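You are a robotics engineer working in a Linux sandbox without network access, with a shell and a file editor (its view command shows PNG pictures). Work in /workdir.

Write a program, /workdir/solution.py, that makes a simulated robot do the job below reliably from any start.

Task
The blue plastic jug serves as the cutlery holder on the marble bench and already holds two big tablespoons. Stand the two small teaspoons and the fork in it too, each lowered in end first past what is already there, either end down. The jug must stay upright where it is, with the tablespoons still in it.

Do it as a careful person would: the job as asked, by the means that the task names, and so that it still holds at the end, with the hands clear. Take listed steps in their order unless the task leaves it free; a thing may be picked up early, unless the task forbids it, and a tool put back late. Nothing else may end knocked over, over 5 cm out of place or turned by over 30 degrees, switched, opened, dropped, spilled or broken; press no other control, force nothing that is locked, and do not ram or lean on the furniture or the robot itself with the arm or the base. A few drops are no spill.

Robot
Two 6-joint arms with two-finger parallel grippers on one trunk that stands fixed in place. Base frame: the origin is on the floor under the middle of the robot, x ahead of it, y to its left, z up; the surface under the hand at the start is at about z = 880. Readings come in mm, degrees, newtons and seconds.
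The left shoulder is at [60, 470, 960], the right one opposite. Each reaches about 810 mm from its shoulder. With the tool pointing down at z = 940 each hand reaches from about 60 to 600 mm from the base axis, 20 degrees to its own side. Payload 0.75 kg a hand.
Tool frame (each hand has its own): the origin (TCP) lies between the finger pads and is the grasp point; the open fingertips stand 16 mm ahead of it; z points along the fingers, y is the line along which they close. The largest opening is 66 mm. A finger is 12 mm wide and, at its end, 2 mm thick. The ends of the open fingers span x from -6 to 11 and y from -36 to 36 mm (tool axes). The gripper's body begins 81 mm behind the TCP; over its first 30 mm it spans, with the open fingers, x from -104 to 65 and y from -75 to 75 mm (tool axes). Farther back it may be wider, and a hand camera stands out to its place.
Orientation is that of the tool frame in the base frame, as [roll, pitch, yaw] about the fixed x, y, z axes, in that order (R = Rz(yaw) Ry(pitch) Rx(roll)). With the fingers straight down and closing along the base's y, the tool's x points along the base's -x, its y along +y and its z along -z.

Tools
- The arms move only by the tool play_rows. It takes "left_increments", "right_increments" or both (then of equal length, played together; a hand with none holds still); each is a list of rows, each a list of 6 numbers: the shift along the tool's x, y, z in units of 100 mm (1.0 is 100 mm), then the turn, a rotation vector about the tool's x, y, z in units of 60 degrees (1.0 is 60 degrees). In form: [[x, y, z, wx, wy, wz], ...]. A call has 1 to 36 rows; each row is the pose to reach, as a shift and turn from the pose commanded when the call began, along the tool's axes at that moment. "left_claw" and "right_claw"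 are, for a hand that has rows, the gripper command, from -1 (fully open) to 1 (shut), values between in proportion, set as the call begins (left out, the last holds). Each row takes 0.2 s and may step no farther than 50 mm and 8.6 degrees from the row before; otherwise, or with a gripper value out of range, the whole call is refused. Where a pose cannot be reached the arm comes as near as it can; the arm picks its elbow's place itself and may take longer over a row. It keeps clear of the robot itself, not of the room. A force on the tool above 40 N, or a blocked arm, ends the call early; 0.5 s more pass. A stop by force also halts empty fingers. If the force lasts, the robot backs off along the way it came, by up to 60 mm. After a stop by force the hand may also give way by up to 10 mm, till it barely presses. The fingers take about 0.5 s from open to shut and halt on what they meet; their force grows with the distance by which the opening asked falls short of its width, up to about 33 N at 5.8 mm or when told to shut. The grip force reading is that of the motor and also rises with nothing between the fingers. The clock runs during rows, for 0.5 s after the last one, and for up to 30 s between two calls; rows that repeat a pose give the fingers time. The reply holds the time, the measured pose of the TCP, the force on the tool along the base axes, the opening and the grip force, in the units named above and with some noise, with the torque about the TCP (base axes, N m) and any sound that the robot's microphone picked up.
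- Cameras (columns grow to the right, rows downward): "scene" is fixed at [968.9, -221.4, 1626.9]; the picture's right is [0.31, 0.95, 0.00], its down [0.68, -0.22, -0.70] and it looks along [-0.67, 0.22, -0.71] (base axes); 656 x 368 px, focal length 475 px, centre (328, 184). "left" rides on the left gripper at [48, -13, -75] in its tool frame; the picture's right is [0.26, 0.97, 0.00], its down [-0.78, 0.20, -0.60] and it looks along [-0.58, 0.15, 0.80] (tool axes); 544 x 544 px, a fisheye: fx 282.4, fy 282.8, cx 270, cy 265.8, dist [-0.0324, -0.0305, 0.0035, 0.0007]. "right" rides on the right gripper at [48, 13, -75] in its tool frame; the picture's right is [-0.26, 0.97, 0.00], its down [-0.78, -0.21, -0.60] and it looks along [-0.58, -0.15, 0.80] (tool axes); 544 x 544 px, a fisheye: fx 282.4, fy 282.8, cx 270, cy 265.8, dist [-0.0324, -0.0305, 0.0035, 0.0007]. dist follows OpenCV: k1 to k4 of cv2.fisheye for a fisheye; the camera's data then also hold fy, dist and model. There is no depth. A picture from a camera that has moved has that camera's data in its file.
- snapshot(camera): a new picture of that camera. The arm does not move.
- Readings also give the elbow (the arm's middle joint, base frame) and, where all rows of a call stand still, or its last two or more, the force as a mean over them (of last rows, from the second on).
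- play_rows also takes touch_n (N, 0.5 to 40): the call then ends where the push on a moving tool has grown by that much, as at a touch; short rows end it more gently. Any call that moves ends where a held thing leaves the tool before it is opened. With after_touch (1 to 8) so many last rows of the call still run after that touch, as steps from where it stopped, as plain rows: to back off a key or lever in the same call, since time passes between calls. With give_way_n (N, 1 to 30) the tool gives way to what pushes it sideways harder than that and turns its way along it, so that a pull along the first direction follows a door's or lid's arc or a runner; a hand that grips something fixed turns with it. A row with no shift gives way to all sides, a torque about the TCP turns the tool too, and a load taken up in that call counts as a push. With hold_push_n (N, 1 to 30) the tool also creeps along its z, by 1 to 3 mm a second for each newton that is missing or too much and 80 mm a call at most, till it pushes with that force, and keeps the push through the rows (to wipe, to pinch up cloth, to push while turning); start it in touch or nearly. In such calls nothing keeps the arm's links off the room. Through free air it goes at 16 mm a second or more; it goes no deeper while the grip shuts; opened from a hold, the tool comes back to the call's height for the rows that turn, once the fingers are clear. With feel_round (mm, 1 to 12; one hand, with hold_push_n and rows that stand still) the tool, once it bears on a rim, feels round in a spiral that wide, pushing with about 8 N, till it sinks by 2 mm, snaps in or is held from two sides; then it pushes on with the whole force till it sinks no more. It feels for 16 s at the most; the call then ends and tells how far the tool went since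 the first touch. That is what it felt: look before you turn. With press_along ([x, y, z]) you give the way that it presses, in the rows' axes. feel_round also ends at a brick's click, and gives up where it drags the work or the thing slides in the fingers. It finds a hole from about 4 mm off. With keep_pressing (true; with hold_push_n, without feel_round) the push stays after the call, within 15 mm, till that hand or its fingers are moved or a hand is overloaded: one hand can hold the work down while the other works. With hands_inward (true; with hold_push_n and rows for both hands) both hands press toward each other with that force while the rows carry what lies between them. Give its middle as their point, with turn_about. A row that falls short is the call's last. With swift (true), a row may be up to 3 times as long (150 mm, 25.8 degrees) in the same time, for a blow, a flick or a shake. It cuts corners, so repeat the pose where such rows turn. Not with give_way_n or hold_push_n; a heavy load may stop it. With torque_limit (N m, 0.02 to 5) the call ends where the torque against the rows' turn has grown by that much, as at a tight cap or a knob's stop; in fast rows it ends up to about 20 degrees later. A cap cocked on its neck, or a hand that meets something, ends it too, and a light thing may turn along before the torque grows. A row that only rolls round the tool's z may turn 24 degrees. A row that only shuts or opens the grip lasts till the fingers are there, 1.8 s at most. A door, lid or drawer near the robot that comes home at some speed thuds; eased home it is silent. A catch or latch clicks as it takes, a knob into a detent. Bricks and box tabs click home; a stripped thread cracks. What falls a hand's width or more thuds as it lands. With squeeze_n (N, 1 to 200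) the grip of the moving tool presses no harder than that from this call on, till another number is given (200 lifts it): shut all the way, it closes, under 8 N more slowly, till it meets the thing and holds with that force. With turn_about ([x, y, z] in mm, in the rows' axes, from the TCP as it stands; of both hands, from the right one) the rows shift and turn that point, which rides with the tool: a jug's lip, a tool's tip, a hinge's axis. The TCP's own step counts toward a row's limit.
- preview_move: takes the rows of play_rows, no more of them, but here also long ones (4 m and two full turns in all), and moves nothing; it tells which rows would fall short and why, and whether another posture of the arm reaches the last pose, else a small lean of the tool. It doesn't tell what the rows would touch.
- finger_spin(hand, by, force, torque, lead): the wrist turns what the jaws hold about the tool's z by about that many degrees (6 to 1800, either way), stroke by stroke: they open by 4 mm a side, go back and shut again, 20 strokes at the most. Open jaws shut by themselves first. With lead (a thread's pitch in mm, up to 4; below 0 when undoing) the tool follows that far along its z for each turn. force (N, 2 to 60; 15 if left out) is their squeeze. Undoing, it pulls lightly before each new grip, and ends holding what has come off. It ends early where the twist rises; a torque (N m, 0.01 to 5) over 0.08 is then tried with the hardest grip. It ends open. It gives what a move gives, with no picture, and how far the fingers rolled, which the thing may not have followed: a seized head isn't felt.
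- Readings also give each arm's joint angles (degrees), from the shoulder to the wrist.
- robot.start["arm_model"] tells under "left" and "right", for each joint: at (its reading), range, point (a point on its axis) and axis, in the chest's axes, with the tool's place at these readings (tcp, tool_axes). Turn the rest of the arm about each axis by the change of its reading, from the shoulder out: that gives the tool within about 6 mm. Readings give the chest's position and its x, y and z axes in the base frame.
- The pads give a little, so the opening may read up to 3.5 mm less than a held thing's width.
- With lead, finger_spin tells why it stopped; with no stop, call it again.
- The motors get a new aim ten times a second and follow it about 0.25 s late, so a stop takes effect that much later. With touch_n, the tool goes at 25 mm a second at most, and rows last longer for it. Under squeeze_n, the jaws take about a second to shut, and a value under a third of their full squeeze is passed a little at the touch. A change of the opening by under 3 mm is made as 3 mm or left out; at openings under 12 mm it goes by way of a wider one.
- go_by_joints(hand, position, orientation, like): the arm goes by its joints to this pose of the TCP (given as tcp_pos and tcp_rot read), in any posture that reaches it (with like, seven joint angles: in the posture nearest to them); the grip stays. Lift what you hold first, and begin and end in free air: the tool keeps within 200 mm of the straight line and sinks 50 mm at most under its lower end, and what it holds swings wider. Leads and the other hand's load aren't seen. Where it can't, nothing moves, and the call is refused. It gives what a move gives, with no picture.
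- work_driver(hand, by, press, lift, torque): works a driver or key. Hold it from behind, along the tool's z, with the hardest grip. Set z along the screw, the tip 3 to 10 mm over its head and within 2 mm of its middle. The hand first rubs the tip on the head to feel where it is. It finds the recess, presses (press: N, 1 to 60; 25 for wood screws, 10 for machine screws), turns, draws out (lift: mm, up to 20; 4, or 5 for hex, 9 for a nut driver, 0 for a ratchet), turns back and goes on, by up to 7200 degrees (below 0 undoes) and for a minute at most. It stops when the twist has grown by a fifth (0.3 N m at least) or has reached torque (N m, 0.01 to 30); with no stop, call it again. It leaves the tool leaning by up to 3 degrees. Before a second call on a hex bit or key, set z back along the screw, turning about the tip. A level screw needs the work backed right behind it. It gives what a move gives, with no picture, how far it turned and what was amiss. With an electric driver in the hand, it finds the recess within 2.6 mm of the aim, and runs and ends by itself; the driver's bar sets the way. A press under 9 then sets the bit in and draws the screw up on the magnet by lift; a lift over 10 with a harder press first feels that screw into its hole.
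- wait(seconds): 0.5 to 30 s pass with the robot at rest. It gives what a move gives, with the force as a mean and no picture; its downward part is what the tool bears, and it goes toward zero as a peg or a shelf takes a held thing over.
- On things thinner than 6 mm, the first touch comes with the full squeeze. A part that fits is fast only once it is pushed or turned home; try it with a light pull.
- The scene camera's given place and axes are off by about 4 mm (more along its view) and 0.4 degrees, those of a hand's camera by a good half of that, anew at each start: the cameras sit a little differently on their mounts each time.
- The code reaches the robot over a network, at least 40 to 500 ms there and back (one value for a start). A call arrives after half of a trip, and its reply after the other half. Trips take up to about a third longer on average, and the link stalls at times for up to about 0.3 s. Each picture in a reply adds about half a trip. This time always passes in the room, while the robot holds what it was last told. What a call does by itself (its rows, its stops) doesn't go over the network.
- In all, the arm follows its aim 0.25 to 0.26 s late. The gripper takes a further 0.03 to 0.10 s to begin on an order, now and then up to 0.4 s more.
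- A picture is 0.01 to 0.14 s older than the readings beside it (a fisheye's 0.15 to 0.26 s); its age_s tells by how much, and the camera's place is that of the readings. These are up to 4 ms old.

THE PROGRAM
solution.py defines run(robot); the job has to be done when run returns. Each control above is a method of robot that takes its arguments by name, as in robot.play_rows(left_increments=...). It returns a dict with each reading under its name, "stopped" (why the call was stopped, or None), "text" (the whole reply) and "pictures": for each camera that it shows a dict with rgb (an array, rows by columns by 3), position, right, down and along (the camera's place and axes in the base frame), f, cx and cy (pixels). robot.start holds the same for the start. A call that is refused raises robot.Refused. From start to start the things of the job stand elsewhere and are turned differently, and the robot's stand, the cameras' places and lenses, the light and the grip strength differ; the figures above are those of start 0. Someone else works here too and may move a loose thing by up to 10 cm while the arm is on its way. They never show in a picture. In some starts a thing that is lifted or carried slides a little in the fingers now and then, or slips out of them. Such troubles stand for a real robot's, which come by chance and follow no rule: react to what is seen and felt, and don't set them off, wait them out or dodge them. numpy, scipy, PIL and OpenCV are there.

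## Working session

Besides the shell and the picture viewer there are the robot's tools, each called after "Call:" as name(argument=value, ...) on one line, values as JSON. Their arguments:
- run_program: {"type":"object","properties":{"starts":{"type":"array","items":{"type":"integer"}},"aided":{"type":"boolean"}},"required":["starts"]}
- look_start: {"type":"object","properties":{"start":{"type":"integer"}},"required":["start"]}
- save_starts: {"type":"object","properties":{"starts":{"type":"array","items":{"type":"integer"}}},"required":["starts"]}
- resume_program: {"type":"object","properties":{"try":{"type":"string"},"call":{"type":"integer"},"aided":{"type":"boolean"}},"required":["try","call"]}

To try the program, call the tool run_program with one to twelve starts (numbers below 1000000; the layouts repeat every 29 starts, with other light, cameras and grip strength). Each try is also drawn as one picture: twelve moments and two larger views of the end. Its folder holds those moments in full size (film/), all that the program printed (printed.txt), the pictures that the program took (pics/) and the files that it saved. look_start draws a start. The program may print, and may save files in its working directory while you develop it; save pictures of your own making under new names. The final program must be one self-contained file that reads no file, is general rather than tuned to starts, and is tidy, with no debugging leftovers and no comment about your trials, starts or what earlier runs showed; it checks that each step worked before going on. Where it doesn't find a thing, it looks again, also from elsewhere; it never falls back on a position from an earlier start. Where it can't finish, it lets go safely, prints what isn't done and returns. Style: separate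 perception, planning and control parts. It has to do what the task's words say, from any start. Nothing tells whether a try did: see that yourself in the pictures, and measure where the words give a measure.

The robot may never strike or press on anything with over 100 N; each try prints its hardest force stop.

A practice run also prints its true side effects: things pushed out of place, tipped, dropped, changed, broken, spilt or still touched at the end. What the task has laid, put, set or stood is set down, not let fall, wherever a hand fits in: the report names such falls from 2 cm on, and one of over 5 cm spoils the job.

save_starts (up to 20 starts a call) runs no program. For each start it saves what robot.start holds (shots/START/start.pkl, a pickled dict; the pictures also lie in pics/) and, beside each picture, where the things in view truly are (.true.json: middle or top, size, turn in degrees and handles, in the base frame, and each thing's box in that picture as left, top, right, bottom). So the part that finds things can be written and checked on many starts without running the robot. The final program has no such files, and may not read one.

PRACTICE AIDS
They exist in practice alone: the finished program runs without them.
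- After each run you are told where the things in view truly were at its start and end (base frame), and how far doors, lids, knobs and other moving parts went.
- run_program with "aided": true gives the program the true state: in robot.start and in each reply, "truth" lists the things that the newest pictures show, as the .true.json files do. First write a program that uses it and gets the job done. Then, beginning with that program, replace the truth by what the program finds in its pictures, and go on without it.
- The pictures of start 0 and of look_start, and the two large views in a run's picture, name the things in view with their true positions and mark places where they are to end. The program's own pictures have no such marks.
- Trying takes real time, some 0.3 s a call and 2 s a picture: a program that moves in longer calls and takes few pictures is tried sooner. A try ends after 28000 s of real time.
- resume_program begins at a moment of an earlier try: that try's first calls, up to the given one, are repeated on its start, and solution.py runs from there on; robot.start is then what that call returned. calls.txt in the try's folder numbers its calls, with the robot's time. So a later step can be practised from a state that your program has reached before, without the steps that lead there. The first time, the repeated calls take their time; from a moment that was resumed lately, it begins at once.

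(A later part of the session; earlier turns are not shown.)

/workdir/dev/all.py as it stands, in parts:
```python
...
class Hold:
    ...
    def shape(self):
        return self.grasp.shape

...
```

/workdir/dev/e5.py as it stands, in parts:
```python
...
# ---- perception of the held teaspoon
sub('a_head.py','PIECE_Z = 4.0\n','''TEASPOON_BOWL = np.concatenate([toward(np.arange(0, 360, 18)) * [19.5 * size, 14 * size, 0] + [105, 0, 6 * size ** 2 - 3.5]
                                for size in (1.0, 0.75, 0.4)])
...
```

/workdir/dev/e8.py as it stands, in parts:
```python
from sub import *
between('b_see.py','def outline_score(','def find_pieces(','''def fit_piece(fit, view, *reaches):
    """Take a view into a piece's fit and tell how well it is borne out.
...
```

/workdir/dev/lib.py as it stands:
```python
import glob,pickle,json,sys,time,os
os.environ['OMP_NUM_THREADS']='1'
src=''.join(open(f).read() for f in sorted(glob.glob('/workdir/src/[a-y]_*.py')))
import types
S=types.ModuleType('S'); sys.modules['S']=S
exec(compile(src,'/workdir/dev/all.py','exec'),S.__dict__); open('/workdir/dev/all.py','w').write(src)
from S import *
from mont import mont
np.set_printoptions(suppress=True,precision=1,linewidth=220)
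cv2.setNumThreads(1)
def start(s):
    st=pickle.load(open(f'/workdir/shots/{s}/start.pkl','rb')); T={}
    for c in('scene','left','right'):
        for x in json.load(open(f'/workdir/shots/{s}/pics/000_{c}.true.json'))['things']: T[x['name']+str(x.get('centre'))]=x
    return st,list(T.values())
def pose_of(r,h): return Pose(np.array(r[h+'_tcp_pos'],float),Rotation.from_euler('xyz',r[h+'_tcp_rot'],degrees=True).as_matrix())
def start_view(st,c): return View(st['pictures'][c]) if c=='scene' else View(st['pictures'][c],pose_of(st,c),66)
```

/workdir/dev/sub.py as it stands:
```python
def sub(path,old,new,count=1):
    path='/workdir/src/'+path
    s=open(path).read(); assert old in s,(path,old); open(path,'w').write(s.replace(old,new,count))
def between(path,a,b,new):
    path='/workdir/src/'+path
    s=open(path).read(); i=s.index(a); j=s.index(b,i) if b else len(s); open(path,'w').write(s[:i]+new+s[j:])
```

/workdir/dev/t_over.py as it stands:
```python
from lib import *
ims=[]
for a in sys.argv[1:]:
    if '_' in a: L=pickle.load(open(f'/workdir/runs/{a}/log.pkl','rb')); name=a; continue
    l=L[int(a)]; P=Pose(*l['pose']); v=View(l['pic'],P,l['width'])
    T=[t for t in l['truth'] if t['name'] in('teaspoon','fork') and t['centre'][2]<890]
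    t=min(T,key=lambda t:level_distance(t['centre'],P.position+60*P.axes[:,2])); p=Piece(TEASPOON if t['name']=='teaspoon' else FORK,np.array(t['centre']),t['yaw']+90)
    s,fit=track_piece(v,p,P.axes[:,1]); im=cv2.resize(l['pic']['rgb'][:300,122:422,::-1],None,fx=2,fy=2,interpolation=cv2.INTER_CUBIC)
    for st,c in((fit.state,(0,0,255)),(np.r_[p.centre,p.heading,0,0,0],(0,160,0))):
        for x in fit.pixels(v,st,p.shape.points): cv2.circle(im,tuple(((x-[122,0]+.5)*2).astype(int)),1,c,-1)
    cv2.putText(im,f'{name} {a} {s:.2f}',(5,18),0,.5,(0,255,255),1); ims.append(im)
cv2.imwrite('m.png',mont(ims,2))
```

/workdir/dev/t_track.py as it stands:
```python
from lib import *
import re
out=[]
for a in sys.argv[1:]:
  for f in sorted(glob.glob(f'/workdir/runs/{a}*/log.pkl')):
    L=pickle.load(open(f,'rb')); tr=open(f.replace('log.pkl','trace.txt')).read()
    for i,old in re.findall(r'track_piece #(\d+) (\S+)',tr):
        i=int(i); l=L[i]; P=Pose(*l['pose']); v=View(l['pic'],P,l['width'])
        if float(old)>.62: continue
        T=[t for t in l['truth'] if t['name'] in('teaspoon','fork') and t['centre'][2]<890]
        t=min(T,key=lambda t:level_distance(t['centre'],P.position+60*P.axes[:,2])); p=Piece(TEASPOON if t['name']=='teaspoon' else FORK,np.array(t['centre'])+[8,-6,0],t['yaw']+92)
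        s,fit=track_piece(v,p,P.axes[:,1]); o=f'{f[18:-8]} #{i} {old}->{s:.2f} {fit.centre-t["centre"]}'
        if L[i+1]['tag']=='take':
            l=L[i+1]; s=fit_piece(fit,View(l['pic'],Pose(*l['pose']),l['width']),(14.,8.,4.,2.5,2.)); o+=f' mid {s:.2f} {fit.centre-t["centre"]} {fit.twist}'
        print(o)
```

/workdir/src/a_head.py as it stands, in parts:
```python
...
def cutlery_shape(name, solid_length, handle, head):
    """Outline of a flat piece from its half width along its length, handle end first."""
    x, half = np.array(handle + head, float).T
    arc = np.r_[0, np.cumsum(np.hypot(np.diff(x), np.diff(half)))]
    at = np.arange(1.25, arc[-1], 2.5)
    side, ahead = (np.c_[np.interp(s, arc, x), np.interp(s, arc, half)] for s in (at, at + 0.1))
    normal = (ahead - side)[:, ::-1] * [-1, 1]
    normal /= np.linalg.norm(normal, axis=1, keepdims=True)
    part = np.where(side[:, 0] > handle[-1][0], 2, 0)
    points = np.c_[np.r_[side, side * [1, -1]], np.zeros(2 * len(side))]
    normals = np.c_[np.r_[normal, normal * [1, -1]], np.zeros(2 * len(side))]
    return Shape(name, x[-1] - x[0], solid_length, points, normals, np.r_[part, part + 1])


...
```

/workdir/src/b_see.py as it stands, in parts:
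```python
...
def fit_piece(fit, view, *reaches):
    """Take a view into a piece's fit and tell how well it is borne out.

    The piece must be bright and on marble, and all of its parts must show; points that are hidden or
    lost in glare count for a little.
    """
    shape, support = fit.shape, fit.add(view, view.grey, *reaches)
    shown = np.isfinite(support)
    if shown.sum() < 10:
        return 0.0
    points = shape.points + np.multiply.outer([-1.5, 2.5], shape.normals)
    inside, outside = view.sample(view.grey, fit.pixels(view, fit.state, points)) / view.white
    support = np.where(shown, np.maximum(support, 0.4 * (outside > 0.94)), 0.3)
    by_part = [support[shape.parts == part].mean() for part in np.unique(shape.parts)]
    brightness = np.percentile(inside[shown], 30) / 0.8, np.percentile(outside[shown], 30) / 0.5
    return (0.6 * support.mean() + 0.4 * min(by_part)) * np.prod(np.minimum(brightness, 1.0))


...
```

View /workdir/dev/m.png

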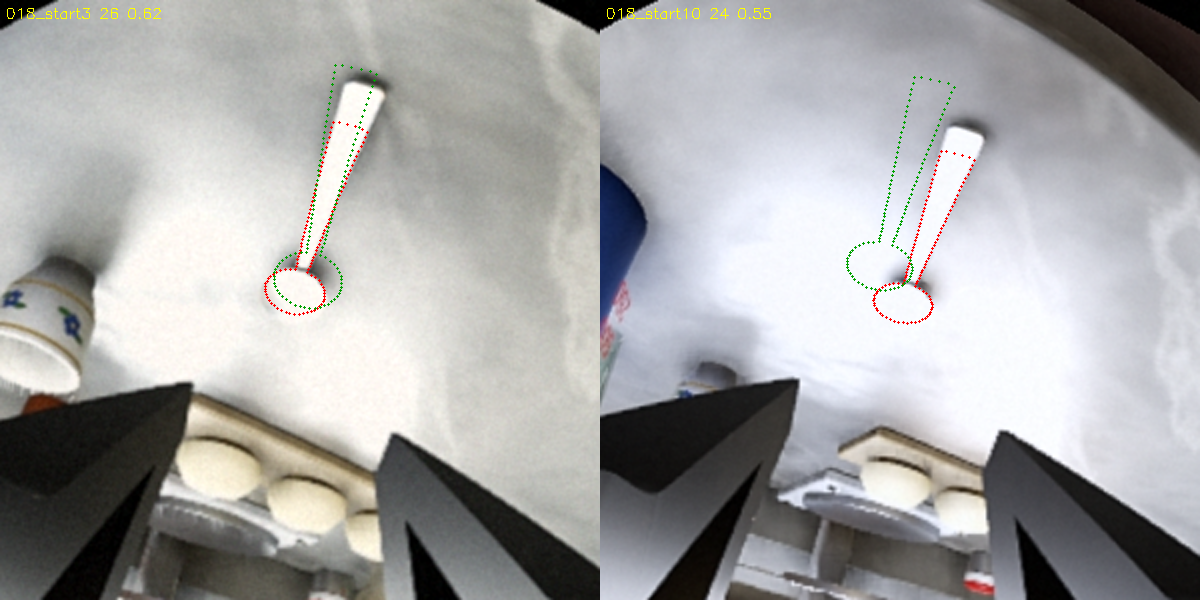

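```bash
cd /workdir/dev; python3 - <<'EOF'
from sub import *
sub('a_head.py','''    """Outline of a flat piece from its half width along its length, handle end first."""''','''    """Outline of a flat piece from its half width along its length, handle end first.

    Its parts are the two sides of the handle, those of the head, and the handle's end, which gets
    more points than its share because it alone tells how far along the handle a place is.
    """''')
sub('a_head.py','at = np.arange(1.25, arc[-1], 2.5)','at = np.r_[np.arange(0.25, arc[1] - 1.0, 0.5), np.arange(arc[1] + 1.5, arc[-1], 2.5)]')
sub('a_head.py','''    part = np.where(side[:, 0] > handle[-1][0], 2, 0)
''','''    part = np.select([at < arc[1], side[:, 0] > handle[-1][0]], [4, 2], 0)
''')
sub('a_head.py','np.r_[part, part + 1])','np.r_[part, np.minimum(part + 1, 4)])')
EOF
sed -i 's/if float(old)>.62: continue/if float(old)>float(os.environ.get("TH",.62)): continue/' t_track.py; TH=0.7 python3 t_track.py 018 & python3 t_find.py scene 0 14; wait
```

```text
start0 #16 0.68->0.46 [-0.9 -1.4  2. ] mid 0.33 [ 2.3 -2.4  2.1] [-1.5 -0.9 -0.7]
start1 #20 0.55->0.58 [-2.3 10.2  2.6] mid 0.43 [1.2 6.4 5.8] [ 1.7  1.2 -5. ]
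start1 #33 0.59->0.63 [10.  11.  -6.3] mid 0.58 [ 9.   7.6 -2.5] [ 2.  -1.9 -4.5]
start10 #20 0.24->0.52 [ 3.1 13.7  6.3]
start10 #24 0.36->0.59 [ 4.  14.4  2.3]
start10 #33 0.46->0.64 [ 4.1 13.9  3.1] mid 0.46 [6.3 5.  7.7] [-3.8 -0.1 -2.9]
start10 #52 0.51->0.67 [ 2.8 10.8  5.6] mid 0.54 [6.1 5.2 7.6] [-3.6 -0.9 -1.1]
start3 #7 0.57->0.60 [ 3.6  7.  -0.9] mid 0.51 [-10.8   3.2  -0.7] [ 1.5 -0.2 -5.8]
start3 #26 0.54->0.57 [43.3  9.8 -7.3] mid 0.43 [37.1  8.3 -5. ] [-0.7 -3.9  1. ]
start4 #7 0.47->0.64 [-10.   -5.2   5.2] mid 0.53 [-9.3 -4.4  1.6] [ 0.5 -1.1 -0.2]
start4 #20 0.63->0.53 [-5.6 -7.7  5.3] mid 0.48 [-5.1 -7.5  1.6] [ 0.4 -1.3  0.1]
start4 #33 0.44->0.62 [ 1.8 17.8 -4.4] mid 0.51 [-0.5 12.5 -4.7] [-3.5  3.9  1.2]
start4 #38 0.36->0.59 [ 1.7 18.6 -0. ]
start4 #50 0.48->0.65 [ 1.7 16.9 -2.8] mid 0.52 [-0.3 12.3 -5.3] [-2.2  4.   0.7]
start6 #3 0.68->0.60 [-0.3 -2.1  1.1] mid 0.35 [-6.3 -4.2  2.6] [0.9 3.4 0.2]
start6 #15 0.69->0.63 [-3.1 -5.8  6.3] mid 0.46 [-6.1 -4.9  5.3] [0.4 3.4 0.5]
start7 #25 0.66->0.57 [ 1.3 -4.   1.2] mid 0.45 [ 3.2 -4.   0.4] [-0.8 -1.1 -0.2]
start8 #7 0.66->0.63 [-5.5 -0.1 -0.9] mid 0.55 [-4.  -1.7  2.3] [-2.2 -5.4 -2.6]
true 42 [0.0, 0.0, 0.46, 0.58, 0.68] false [0.22, 0.23, 0.28, 0.3]
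[0.0,0,s,t,1045] [0.0,2,s,f,1136] [0.0,5,s,t,1481] [0.0,7,s,f,1434] [0.0,8,s,f,1043] [0.0,12,s,f,1004] [0.34,1,s,t,1290] [0.4,5,s,t,1490] [0.44,1,s,t,1287] [0.45,7,s,t,1078] [0.46,2,s,t,821] [0.46,4,s,f,1025] [0.48,10,s,t,1019] [0.49,11,s,t,1098]
[0.3,3,s,t,[259.0,-76.0]] [0.29,12,s,f,[301.0,-34.0]] [0.25,4,s,t,[582.0,-346.0]] [0.23,0,s,t,[390.0,232.0]] [0.23,2,s,t,[570.0,-352.0]] [0.23,8,s,t,[237.0,-100.0]] [0.22,1,s,f,[355.0,299.0]] [0.21,7,s,f,[349.0,-290.0]]
```

```bash
cd /workdir/dev; python3 - <<'EOF'
from sub import *
sub('b_see.py','0.4 * (outside > 0.94))','0.4 * (outside > 0.94) * (shape.parts < 4))')
sub('b_see.py','''    lost in glare count for a little.''','''    lost in glare count for a little, but white beyond the handle's end may be more handle.''')
EOF
sed -i "s/    cv2.putText(im,f'{name} {a} {s:.2f}'/    sup=fit._match(v,cv2.GaussianBlur(v.grey,(0,0),.7),2.)[1]; print(name,a,s,[round(float(np.nanmean(sup[p.shape.parts==k])),2) for k in range(5)],fit.state)\n&/" t_over.py; python3 t_over.py 018_start3 26 018_start0 16 018_start7 25 018_start4 20
```

```text
018_start3 26 0.5706429802455868 [0.88, 0.81, 0.5, 0.25, 0.91] [436.2 305.2 885.3  15.6  -1.1   2.6   0. ]
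018_start0 16 0.4620962530911972 [0.9, 0.88, 0.88, 0.46, 0.93] [384.2 221.6 884.9  69.   -1.2   0.3   0. ]
018_start7 25 0.5703637647528851 [0.91, 0.89, 0.87, 0.41, 0.88] [412.2 388.1 884.2  90.1  -0.6  -0.2  -0. ]
018_start4 20 0.5278827755198797 [0.93, 0.92, 0.91, 0.41, 0.92] [266.4 294.2 888.5  71.3   1.7  -1.3  -0. ]
```

View /workdir/dev/m.png

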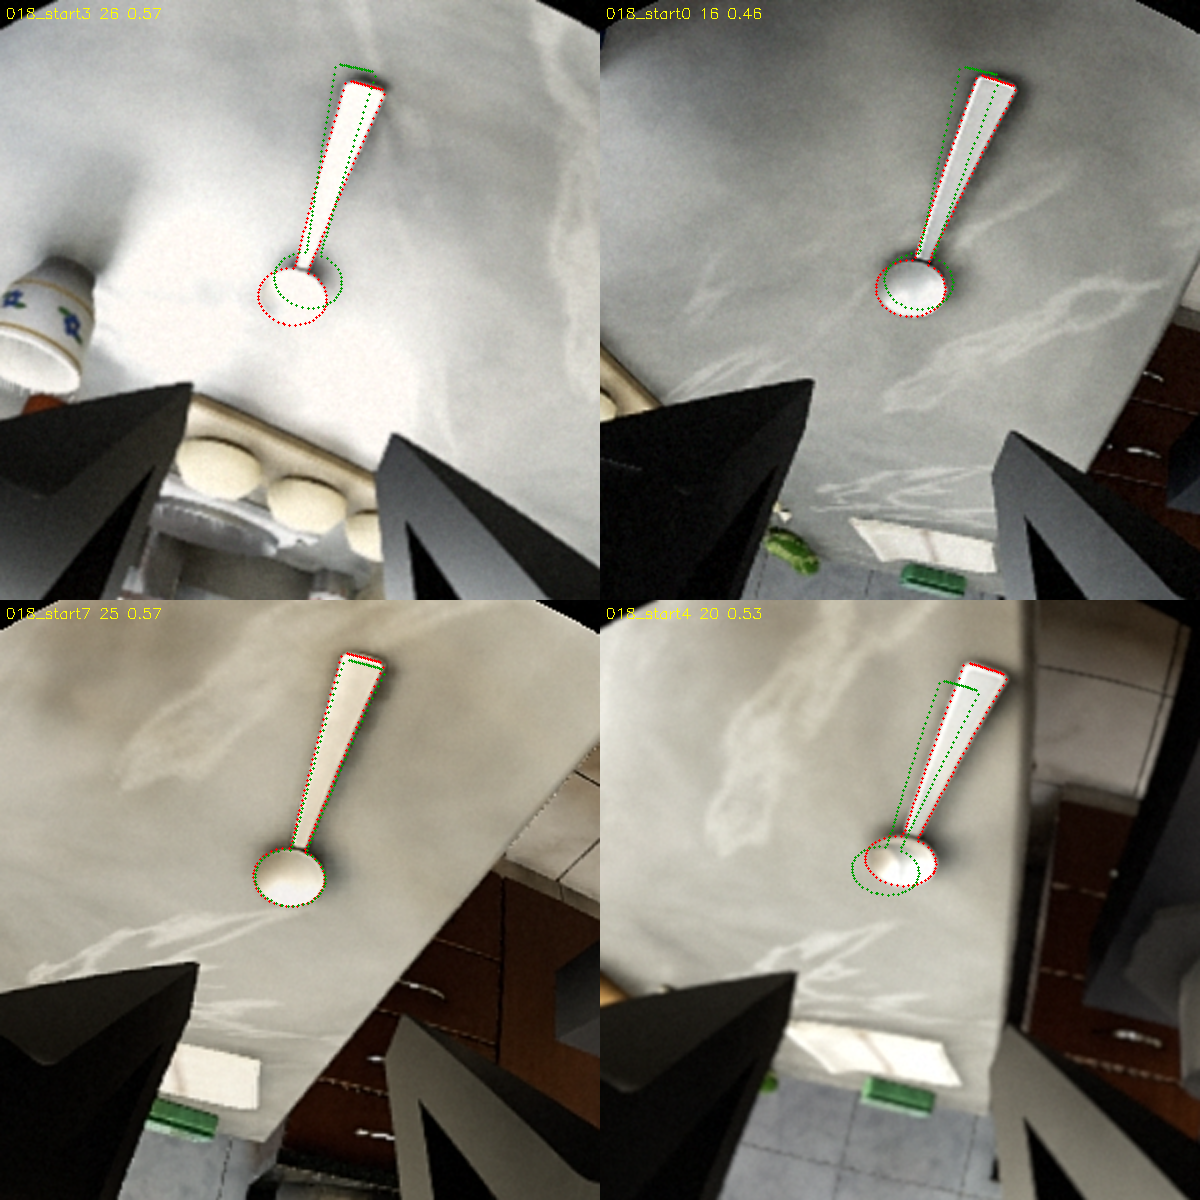

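```bash
cd /workdir; ls; wc -l src/*.py; cat src/a_head.py src/b_see.py
```

```text
dev
pics
runs
shots
solution.py
src
start0
  168 src/a_head.py
  252 src/b_see.py
  129 src/c_see2.py
  153 src/d_room.py
  167 src/f_arm.py
  105 src/g_route.py
  234 src/h_grasp.py
  153 src/m_control.py
  266 src/p_job.py
 1627 total
"""Stand two teaspoons and a fork in the blue jug that holds the tablespoons.

A piece is pinched by the edges of its handle with the tool leaning along it, so that it sticks out
ahead of the fingers.  It can then be hung end first and lowered to the jug's floor on the side
that is free.  A piece that cannot be taken that way where it lies is first laid down afresh.

Units are mm and degrees, in the base frame unless said otherwise.
"""
from collections import Counter
from dataclasses import dataclass, replace
from functools import lru_cache, partial
from itertools import product

import cv2
import numpy as np
from scipy.ndimage import distance_transform_edt, map_coordinates, maximum_filter1d
from scipy.optimize import least_squares
from scipy.spatial.transform import Rotation

UP = np.array([0.0, 0.0, 1.0])
BENCH_Z = 880.0
WORK_AREA = ((170.0, -620.0), (760.0, 640.0))
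REACHED_AREA = ((190.0, -520.0), (700.0, 600.0))

JUG_HEIGHT = 130.0
JUG_RIM_RADIUS = 58.0
JUG_BASE_RADIUS = 47.0
JUG_WALL = 3.0
JUG_FLOOR = 4.0
JUG_HANDLE_REACH = 107.0
JUG_HANDLE = np.array([(64, 116), (73, 116), (82, 115), (91, 113), (99, 108), (100, 95), (100, 82), (100, 69),
                       (100, 56), (98, 43), (88, 38), (77, 36), (66, 34)], float)
TABLESPOON_LENGTH = 178.0
CLUTTER_HEIGHT = 90.0

# A finger's cross sections: z, its two ends along x, and its two faces, counted outward from the pad.
FINGER = np.array([(16, -3, 11, 0, 2.5), (-38, -24, 22, 7, 24), (-45, -27, 28, 9, 30), (-55, -31, 30, 9, 33),
                   (-81, -24, 24, 9, 33)], float)


# ----------------------------------------------------------------------------------------------
# Geometry
# ----------------------------------------------------------------------------------------------

def rotation(axis, angle):
    """Rotation matrices about one coordinate axis, for an angle or an array of them."""
    angle = np.radians(angle)
    a, b = (axis + 1) % 3, (axis + 2) % 3
    matrix = np.zeros(np.shape(angle) + (3, 3))
    matrix[..., axis, axis] = 1.0
    matrix[..., a, a] = matrix[..., b, b] = np.cos(angle)
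    matrix[..., b, a], matrix[..., a, b] = np.sin(angle), -np.sin(angle)
    return matrix


rot_x, rot_y, rot_z = (partial(rotation, axis) for axis in range(3))


def transposed(matrix):
    return np.swapaxes(matrix, -1, -2)


def combinations(*values):
    """Every combination of the given values, as one flat array for each."""
    return [part.ravel().astype(float) for part in np.meshgrid(*values, indexing="ij")]


def turn(vector):
    """Rotation matrix of a rotation vector."""
    return Rotation.from_rotvec(vector, degrees=True).as_matrix()


def turn_vector(matrix):
    return Rotation.from_matrix(matrix).as_rotvec(degrees=True)


def toward(heading):
    """Level unit vectors along the given headings."""
    angle = np.radians(heading)
    return np.stack([np.cos(angle), np.sin(angle), np.zeros_like(angle)], -1)


def heading_of(vector):
    return np.degrees(np.arctan2(vector[..., 1], vector[..., 0]))


def wrap(angle):
    return (angle + 180.0) % 360.0 - 180.0


def level_distance(a, b):
    return np.linalg.norm(np.asarray(a)[..., :2] - np.asarray(b)[..., :2], axis=-1)


@dataclass(frozen=True)
class Pose:
    """Position and axes of the tool; both may be stacks of many."""
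    position: np.ndarray
    axes: np.ndarray

    def __getitem__(self, index):
        return Pose(self.position[index], self.axes[index])

    @staticmethod
    def putting(tool_point, at, axes):
        """The pose with these axes that has a point of the tool at a given place."""
        return Pose(at - axes @ np.asarray(tool_point, float), axes)

    def place(self, tool_points):
        return self.position[..., None, :] + tool_points @ transposed(self.axes)

    def shifted(self, by):
        return Pose(self.position + by, self.axes)

    def untwisted(self, twist):
        """The pose to command so that a tool with this twist truly has this one."""
        return Pose(self.position, turn(twist).T @ self.axes)


def leaning_tool(heading, lean):
    """Tool axes with the fingers leaning from straight down toward a heading, camera behind them."""
    return rot_z(heading) @ rot_y(180.0 - np.asarray(lean))


def finger_corners(z, opening, side, pad=0.0):
    """The four corners of one finger's cross section, grown by pad, at places along the tool's z."""
    low, high, inner, outer = (np.interp(-z, -FINGER[:, 0], bound) for bound in FINGER[:, 1:].T)
    return np.stack([np.c_[x, side * (opening / 2 + out), z]
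                     for x in (low - pad, high + pad) for out in (inner - pad, outer + pad)], 1)


@dataclass(frozen=True, eq=False)
class Shape:
    """Outline of a thing: points, their outward normals and the part that each belongs to."""
    name: str
    length: float
    solid_length: float
    points: np.ndarray
    normals: np.ndarray
    parts: np.ndarray


def cutlery_shape(name, solid_length, handle, head):
    """Outline of a flat piece from its half width along its length, handle end first.

    Its parts are the two sides of the handle, those of the head, and the handle's end, which gets
    more points than its share because it alone tells how far along the handle a place is.
    """
    x, half = np.array(handle + head, float).T
    arc = np.r_[0, np.cumsum(np.hypot(np.diff(x), np.diff(half)))]
    at = np.r_[np.arange(0.25, arc[1] - 1.0, 0.5), np.arange(arc[1] + 1.5, arc[-1], 2.5)]
    side, ahead = (np.c_[np.interp(s, arc, x), np.interp(s, arc, half)] for s in (at, at + 0.1))
    normal = (ahead - side)[:, ::-1] * [-1, 1]
    normal /= np.linalg.norm(normal, axis=1, keepdims=True)
    part = np.select([at < arc[1], side[:, 0] > handle[-1][0]], [4, 2], 0)
    points = np.c_[np.r_[side, side * [1, -1]], np.zeros(2 * len(side))]
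    normals = np.c_[np.r_[normal, normal * [1, -1]], np.zeros(2 * len(side))]
    return Shape(name, x[-1] - x[0], solid_length, points, normals, np.r_[part, np.minimum(part + 1, 4)])


TEASPOON = cutlery_shape("teaspoon", 124.0, [(-65, 0), (-65, 5.5), (26, 2.7)],
                         [(45.2 - 19.8 * np.cos(a), 14 * np.sin(a)) for a in np.linspace(0.4, np.pi, 14)])
FORK = cutlery_shape("fork", 192.0, [(-96, 0), (-96, 5.7), (30, 3)], [(45, 11), (75, 11), (96, 9.3)])
TEASPOON_BOWL = np.concatenate([toward(np.arange(0, 360, 18)) * [19.5 * size, 14 * size, 0] + [105, 0, 6 * size ** 2 - 3.5]
                                for size in (1.0, 0.75, 0.4)])
PIECE_Z = 4.0
RIM_NORMALS = toward(np.arange(0.0, 360.0, 3.0))
JUG_RIM = Shape("rim", 2 * JUG_RIM_RADIUS, 0.0, JUG_RIM_RADIUS * RIM_NORMALS, RIM_NORMALS, np.zeros(120, int))


# ----------------------------------------------------------------------------------------------
# Perception
# ----------------------------------------------------------------------------------------------

EDGE_CONTRAST = 4.0
HAND_SPREAD = (40, 40, 7, 20, 3, 3, 3)
SCENE_SPREAD = (40, 40, 4, 20, 0.01, 0.01, 0.01)
DESCENT_SPREAD = (8, 8, 7, 0.01, 2.5, 2.5, 0.7)
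RIM_SPREAD = (40, 40, 6, 0.01, 0.7, 0.7, 0.7)
SURE_SCORE = 0.5
SECTORS = np.arange(0.0, 360.0, 3.0)


class Camera:
    """Where a camera is and how it maps points to pixels.

    A hand's camera is truly turned by some degrees about the TCP (the pivot) from where it is
    read; that unknown turn is called the twist.
    """

    def __init__(self, data, pivot=None):
        self.position = np.array(data["position"], float)
        self.axes = np.array([data["right"], data["down"], data["along"]], float)
        self.focal = np.array([data["f"], data.get("fy", data["f"])])
        self.centre = np.array([data["cx"], data["cy"]])
        self.distortion = data.get("dist")
        self.pivot = self.position if pivot is None else pivot

    def project(self, points, twist=None):
        points = np.asarray(points, float)
        if twist is not None:
            points = self.pivot + (points - self.pivot) @ turn(twist)
        local = (points - self.position) @ self.axes.T
        if self.distortion is None:
            scale = 1.0 / np.maximum(local[..., 2], 1e-6)
        else:
            radius = np.hypot(local[..., 0], local[..., 1]) + 1e-9
            angle = np.minimum(np.arctan2(radius, local[..., 2]), 1.4)
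            scale = angle * np.polyval([*self.distortion[::-1], 1.0], angle ** 2) / radius
        return self.centre + self.focal * local[..., :2] * scale[..., None]


class View(Camera):
    """A picture with its camera; `usable` leaves out the lens's dark border and the fingers."""

    def __init__(self, picture, hand_pose=None, opening=None):
        super().__init__(picture, None if hand_pose is None else hand_pose.position)
        self.rgb = np.ascontiguousarray(picture["rgb"][..., :3], np.float32)
        self.grey = self.rgb.mean(axis=2)
        self.white = np.percentile(self.grey, 99.8)
        self.on_hand = hand_pose is not None
        self.spread = HAND_SPREAD if self.on_hand else SCENE_SPREAD
        usable = np.zeros(self.grey.shape, np.uint8)
        usable[2:-2, 2:-2] = 1
        if self.on_hand:
            rows, columns = np.indices(usable.shape)
            usable[np.hypot(columns - self.centre[0], rows - self.centre[1]) > 272] = 0
            z = np.array([20.0, 8, -5, -18, -28, -38, -45, -50, -55, -62, -70, -81])
            palm = np.stack([np.c_[np.full(11, -30.0), np.linspace(-75, 75, 11), np.full(11, height)]
                             for height in (-71.0, -90.0)], 1)
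            for sections in (palm, *(finger_corners(z, opening, side, 1.2) for side in (-1, 1))):
                pixels = self.project(hand_pose.place(sections)).astype(np.int32)
                for pair in zip(pixels, pixels[1:]):
                    cv2.fillConvexPoly(usable, cv2.convexHull(np.concatenate(pair)), 0)
        self.usable = usable

    @staticmethod
    def sample(image, pixels):
        flat = pixels.reshape(len(pixels), -1, 2).astype(np.float32)
        values = cv2.remap(image, flat[..., 0], flat[..., 1], cv2.INTER_LINEAR)
        return values.reshape(pixels.shape[:-1] + image.shape[2:])

    def shows(self, pixels):
        return self.sample(self.usable, pixels) > 0


class Grid:
    """Square cells over a level rectangle; rows run along x and columns along y."""

    def __init__(self, low, high, cell, z):
        self.low, self.cell = np.array(low[:2], float), cell
        x, y = np.meshgrid(np.arange(low[0], high[0], cell), np.arange(low[1], high[1], cell),
                           indexing="ij")
        self.points = np.stack([x, y, np.full_like(x, z)], -1)

    def read(self, values, points):
        index = (np.asarray(points)[..., :2] - self.low) / self.cell
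        return map_coordinates(values, np.moveaxis(index, -1, 0), order=1, mode="nearest")


@dataclass
class Piece:
    """A piece of cutlery lying level; its heading runs from the handle to the head."""
    shape: Shape
    centre: np.ndarray
    heading: float
    score: float = 0.0

    def at(self, from_handle_end):
        offset = np.asarray(from_handle_end, float)[..., None] - self.shape.length / 2
        return self.centre + offset * toward(self.heading)

    def spine(self):
        return self.at(np.linspace(0, self.shape.length, 13))

    def distance(self, points):
        along = (np.asarray(points) - self.centre) @ toward(self.heading)
        return level_distance(points, self.at(np.clip(along + self.shape.length / 2, 0, self.shape.length)))


class OutlineFit:
    """Place of a level outline and the camera's twist, from the edges in one or more views.

    The views of one fit are taken with the hand in much the same posture, so they share the twist.
    The state is position (3), heading and twist (3).
    """

    def __init__(self, guess, spread, twist=(0.0, 0.0, 0.0)):
        self.shape = guess.shape
        self.state = np.r_[guess.centre, guess.heading, twist]
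        self.prior, self.spread = np.r_[self.state[:4], 0.0, 0.0, 0.0], np.array(spread, float)
        self.matches = []

    centre = property(lambda self: self.state[:3].copy())
    heading = property(lambda self: self.state[3])
    twist = property(lambda self: self.state[4:].copy())
    piece = property(lambda self: Piece(self.shape, self.centre, self.heading))

    @staticmethod
    def pixels(view, state, points):
        return view.project(state[:3] + points @ rot_z(state[3]).T, state[4:])

    def add(self, view, image, reaches=(6.0, 4.0, 2.5, 2.0)):
        """Take in one more view; returns for each outline point how well an edge bears it out."""
        image = cv2.GaussianBlur(image, (0, 0), 0.7)
        self.matches.append(None)
        for reach in reaches:
            self.matches[-1] = self._match(view, image, reach)[0]
            self.state = least_squares(self._misfit, self.state, x_scale=self.spread, max_nfev=12).x
        return self._match(view, image, 2.0)[1]

    def _match(self, view, image, reach):
        points, normals = self.shape.points, self.shape.normals
        at = self.pixels(view, self.state, points)
        tangent = self.pixels(view, self.state, points + 0.1 * np.cross(UP, normals)) - at
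        tangent /= np.linalg.norm(tangent, axis=1, keepdims=True)
        across = tangent[:, ::-1] * [-1, 1]
        steps = np.arange(-reach - 0.5, reach + 0.75, 0.25)
        probe = at[:, None] + steps[:, None] * across[:, None]
        profile, shown = view.sample(image, probe), view.shows(probe)
        slope = np.maximum(profile[:, :-4] - profile[:, 4:], 0) * (shown[:, :-4] & shown[:, 4:])
        steps = steps[2:-2]
        best = np.argmax(slope * np.exp(-0.5 * (steps / reach) ** 2), axis=1)
        contrast = slope[np.arange(len(best)), best]
        edge = at + steps[best, None] * across
        askew = np.diff(view.sample(image, edge[:, None] + [[-0.5], [0.5]] * tangent[:, None]))[:, 0]
        strength = contrast ** 2 / (contrast ** 2 + 4 * askew ** 2 + EDGE_CONTRAST ** 2)
        seen = shown.mean(axis=1) > 0.4
        support = np.where(shown.all(axis=1), strength * np.exp(-0.5 * (steps[best] / 1.0) ** 2), np.nan)
        return (view, points[seen], edge[seen], across[seen], strength[seen]), support

    def _misfit(self, state):
        misfit = [(state - self.prior) / self.spread]
        for view, points, edge, across, strength in self.matches:
            gap = np.sum((self.pixels(view, state, points) - edge) * across, axis=1)
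            misfit.append(0.7 * np.sqrt(strength) * gap / (1 + gap ** 2) ** 0.25)
        return np.concatenate(misfit)


def edge_field(view, image, grid, twist=None):
    """Edges of an image laid on the grid, as the two parts of a gradient that is cut to unit length."""
    pixels = view.project(grid.points, twist)
    top = cv2.GaussianBlur(view.sample(image, pixels), (0, 0), 0.6)
    valid = cv2.erode(view.shows(pixels).astype(np.uint8), np.ones((3, 3), np.uint8))
    dx, dy = np.gradient(top)
    weight = valid / np.sqrt(dx ** 2 + dy ** 2 + (1.5 * EDGE_CONTRAST) ** 2)
    return [cv2.GaussianBlur(part * weight, (0, 0), 0.5) for part in (dx, dy)]


def outline_kernels(shape, heading, cell):
    points = shape.points @ rot_z(heading).T / cell
    inward = -shape.normals @ rot_z(heading).T
    half = np.ceil(np.abs(points[:, :2]).max(axis=0)).astype(int) + 1
    corner = np.floor(points[:, :2]).astype(int)
    kernels = np.zeros((2, *(2 * half + 1)), np.float32)
    for step in product((0, 1), repeat=2):
        share = np.prod(1 - np.abs(points[:, :2] - corner - step), axis=1) / len(points)
        for kernel, value in zip(kernels, inward.T):
            np.add.at(kernel, tuple((corner + half + step).T), share * value)
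    return kernels


def outline_guesses(edges, grid, shape, headings, count):
    """The places on the grid where the shape's outline best matches the edges."""
    best = np.full(grid.points.shape[:2], -1.0, np.float32)
    best_heading = np.zeros_like(best)
    for heading in headings:
        score = sum(cv2.filter2D(channel, -1, kernel, borderType=cv2.BORDER_CONSTANT)
                    for channel, kernel in zip(edges, outline_kernels(shape, heading, grid.cell)))
        best_heading[score > best] = heading
        best = np.maximum(best, score)
    peaks = np.argwhere((best == cv2.dilate(best, np.ones((13, 13), np.uint8))) & (best > 0.1))
    peaks = sorted(map(tuple, peaks), key=lambda peak: -best[peak])[:count]
    return [Piece(shape, grid.points[p].copy(), float(best_heading[p]), float(best[p])) for p in peaks]


def fit_piece(fit, view, *reaches):
    """Take a view into a piece's fit and tell how well it is borne out.

    The piece must be bright and on marble, and all of its parts must show; points that are hidden or
    lost in glare count for a little, but white beyond the handle's end may be more handle.
    """
    shape, support = fit.shape, fit.add(view, view.grey, *reaches)
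    shown = np.isfinite(support)
    if shown.sum() < 10:
        return 0.0
    points = shape.points + np.multiply.outer([-1.5, 2.5], shape.normals)
    inside, outside = view.sample(view.grey, fit.pixels(view, fit.state, points)) / view.white
    support = np.where(shown, np.maximum(support, 0.4 * (outside > 0.94) * (shape.parts < 4)), 0.3)
    by_part = [support[shape.parts == part].mean() for part in np.unique(shape.parts)]
    brightness = np.percentile(inside[shown], 30) / 0.8, np.percentile(outside[shown], 30) / 0.5
    return (0.6 * support.mean() + 0.4 * min(by_part)) * np.prod(np.minimum(brightness, 1.0))


def find_pieces(view, low, high):
    """What may be cutlery lying on the bench within a rectangle, the surest first."""
    grid = Grid(low, high, 1.6, BENCH_Z + PIECE_Z)
    edges = edge_field(view, view.grey, grid)
    found = []
    for shape in (TEASPOON, FORK):
        for guess in outline_guesses(edges, grid, shape, np.arange(0, 360, 3.0), 8):
            found.append(replace(guess, score=fit_piece(OutlineFit(guess, view.spread), view)))
    kept = []
    for piece in sorted(found, key=lambda p: -p.score):
        if all(np.median(other.distance(piece.spine())) > 8 for other in kept):
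            kept.append(piece)
    return kept


def track_piece(view, piece, pitch_axis):
    """Score and fit of a piece near its expected place in a slanting view, where the twist tells most."""
    reach = np.abs(piece.spine() - piece.centre).max(axis=0) + 70
    grid = Grid(piece.centre - reach, piece.centre + reach, 1.6, BENCH_Z + PIECE_Z)
    fits = [(0.0, None)]
    for twist in np.outer([0.0, -3.0, 3.0, -6.0, 6.0], pitch_axis):
        edges = edge_field(view, view.grey, grid, twist)
        for guess in outline_guesses(edges, grid, piece.shape, piece.heading + np.arange(-18, 19, 2.0), 2):
            fit = OutlineFit(guess, HAND_SPREAD, twist)
            fits.append((fit_piece(fit, view), fit))
    return max(fits, key=lambda scored: scored[0])
```

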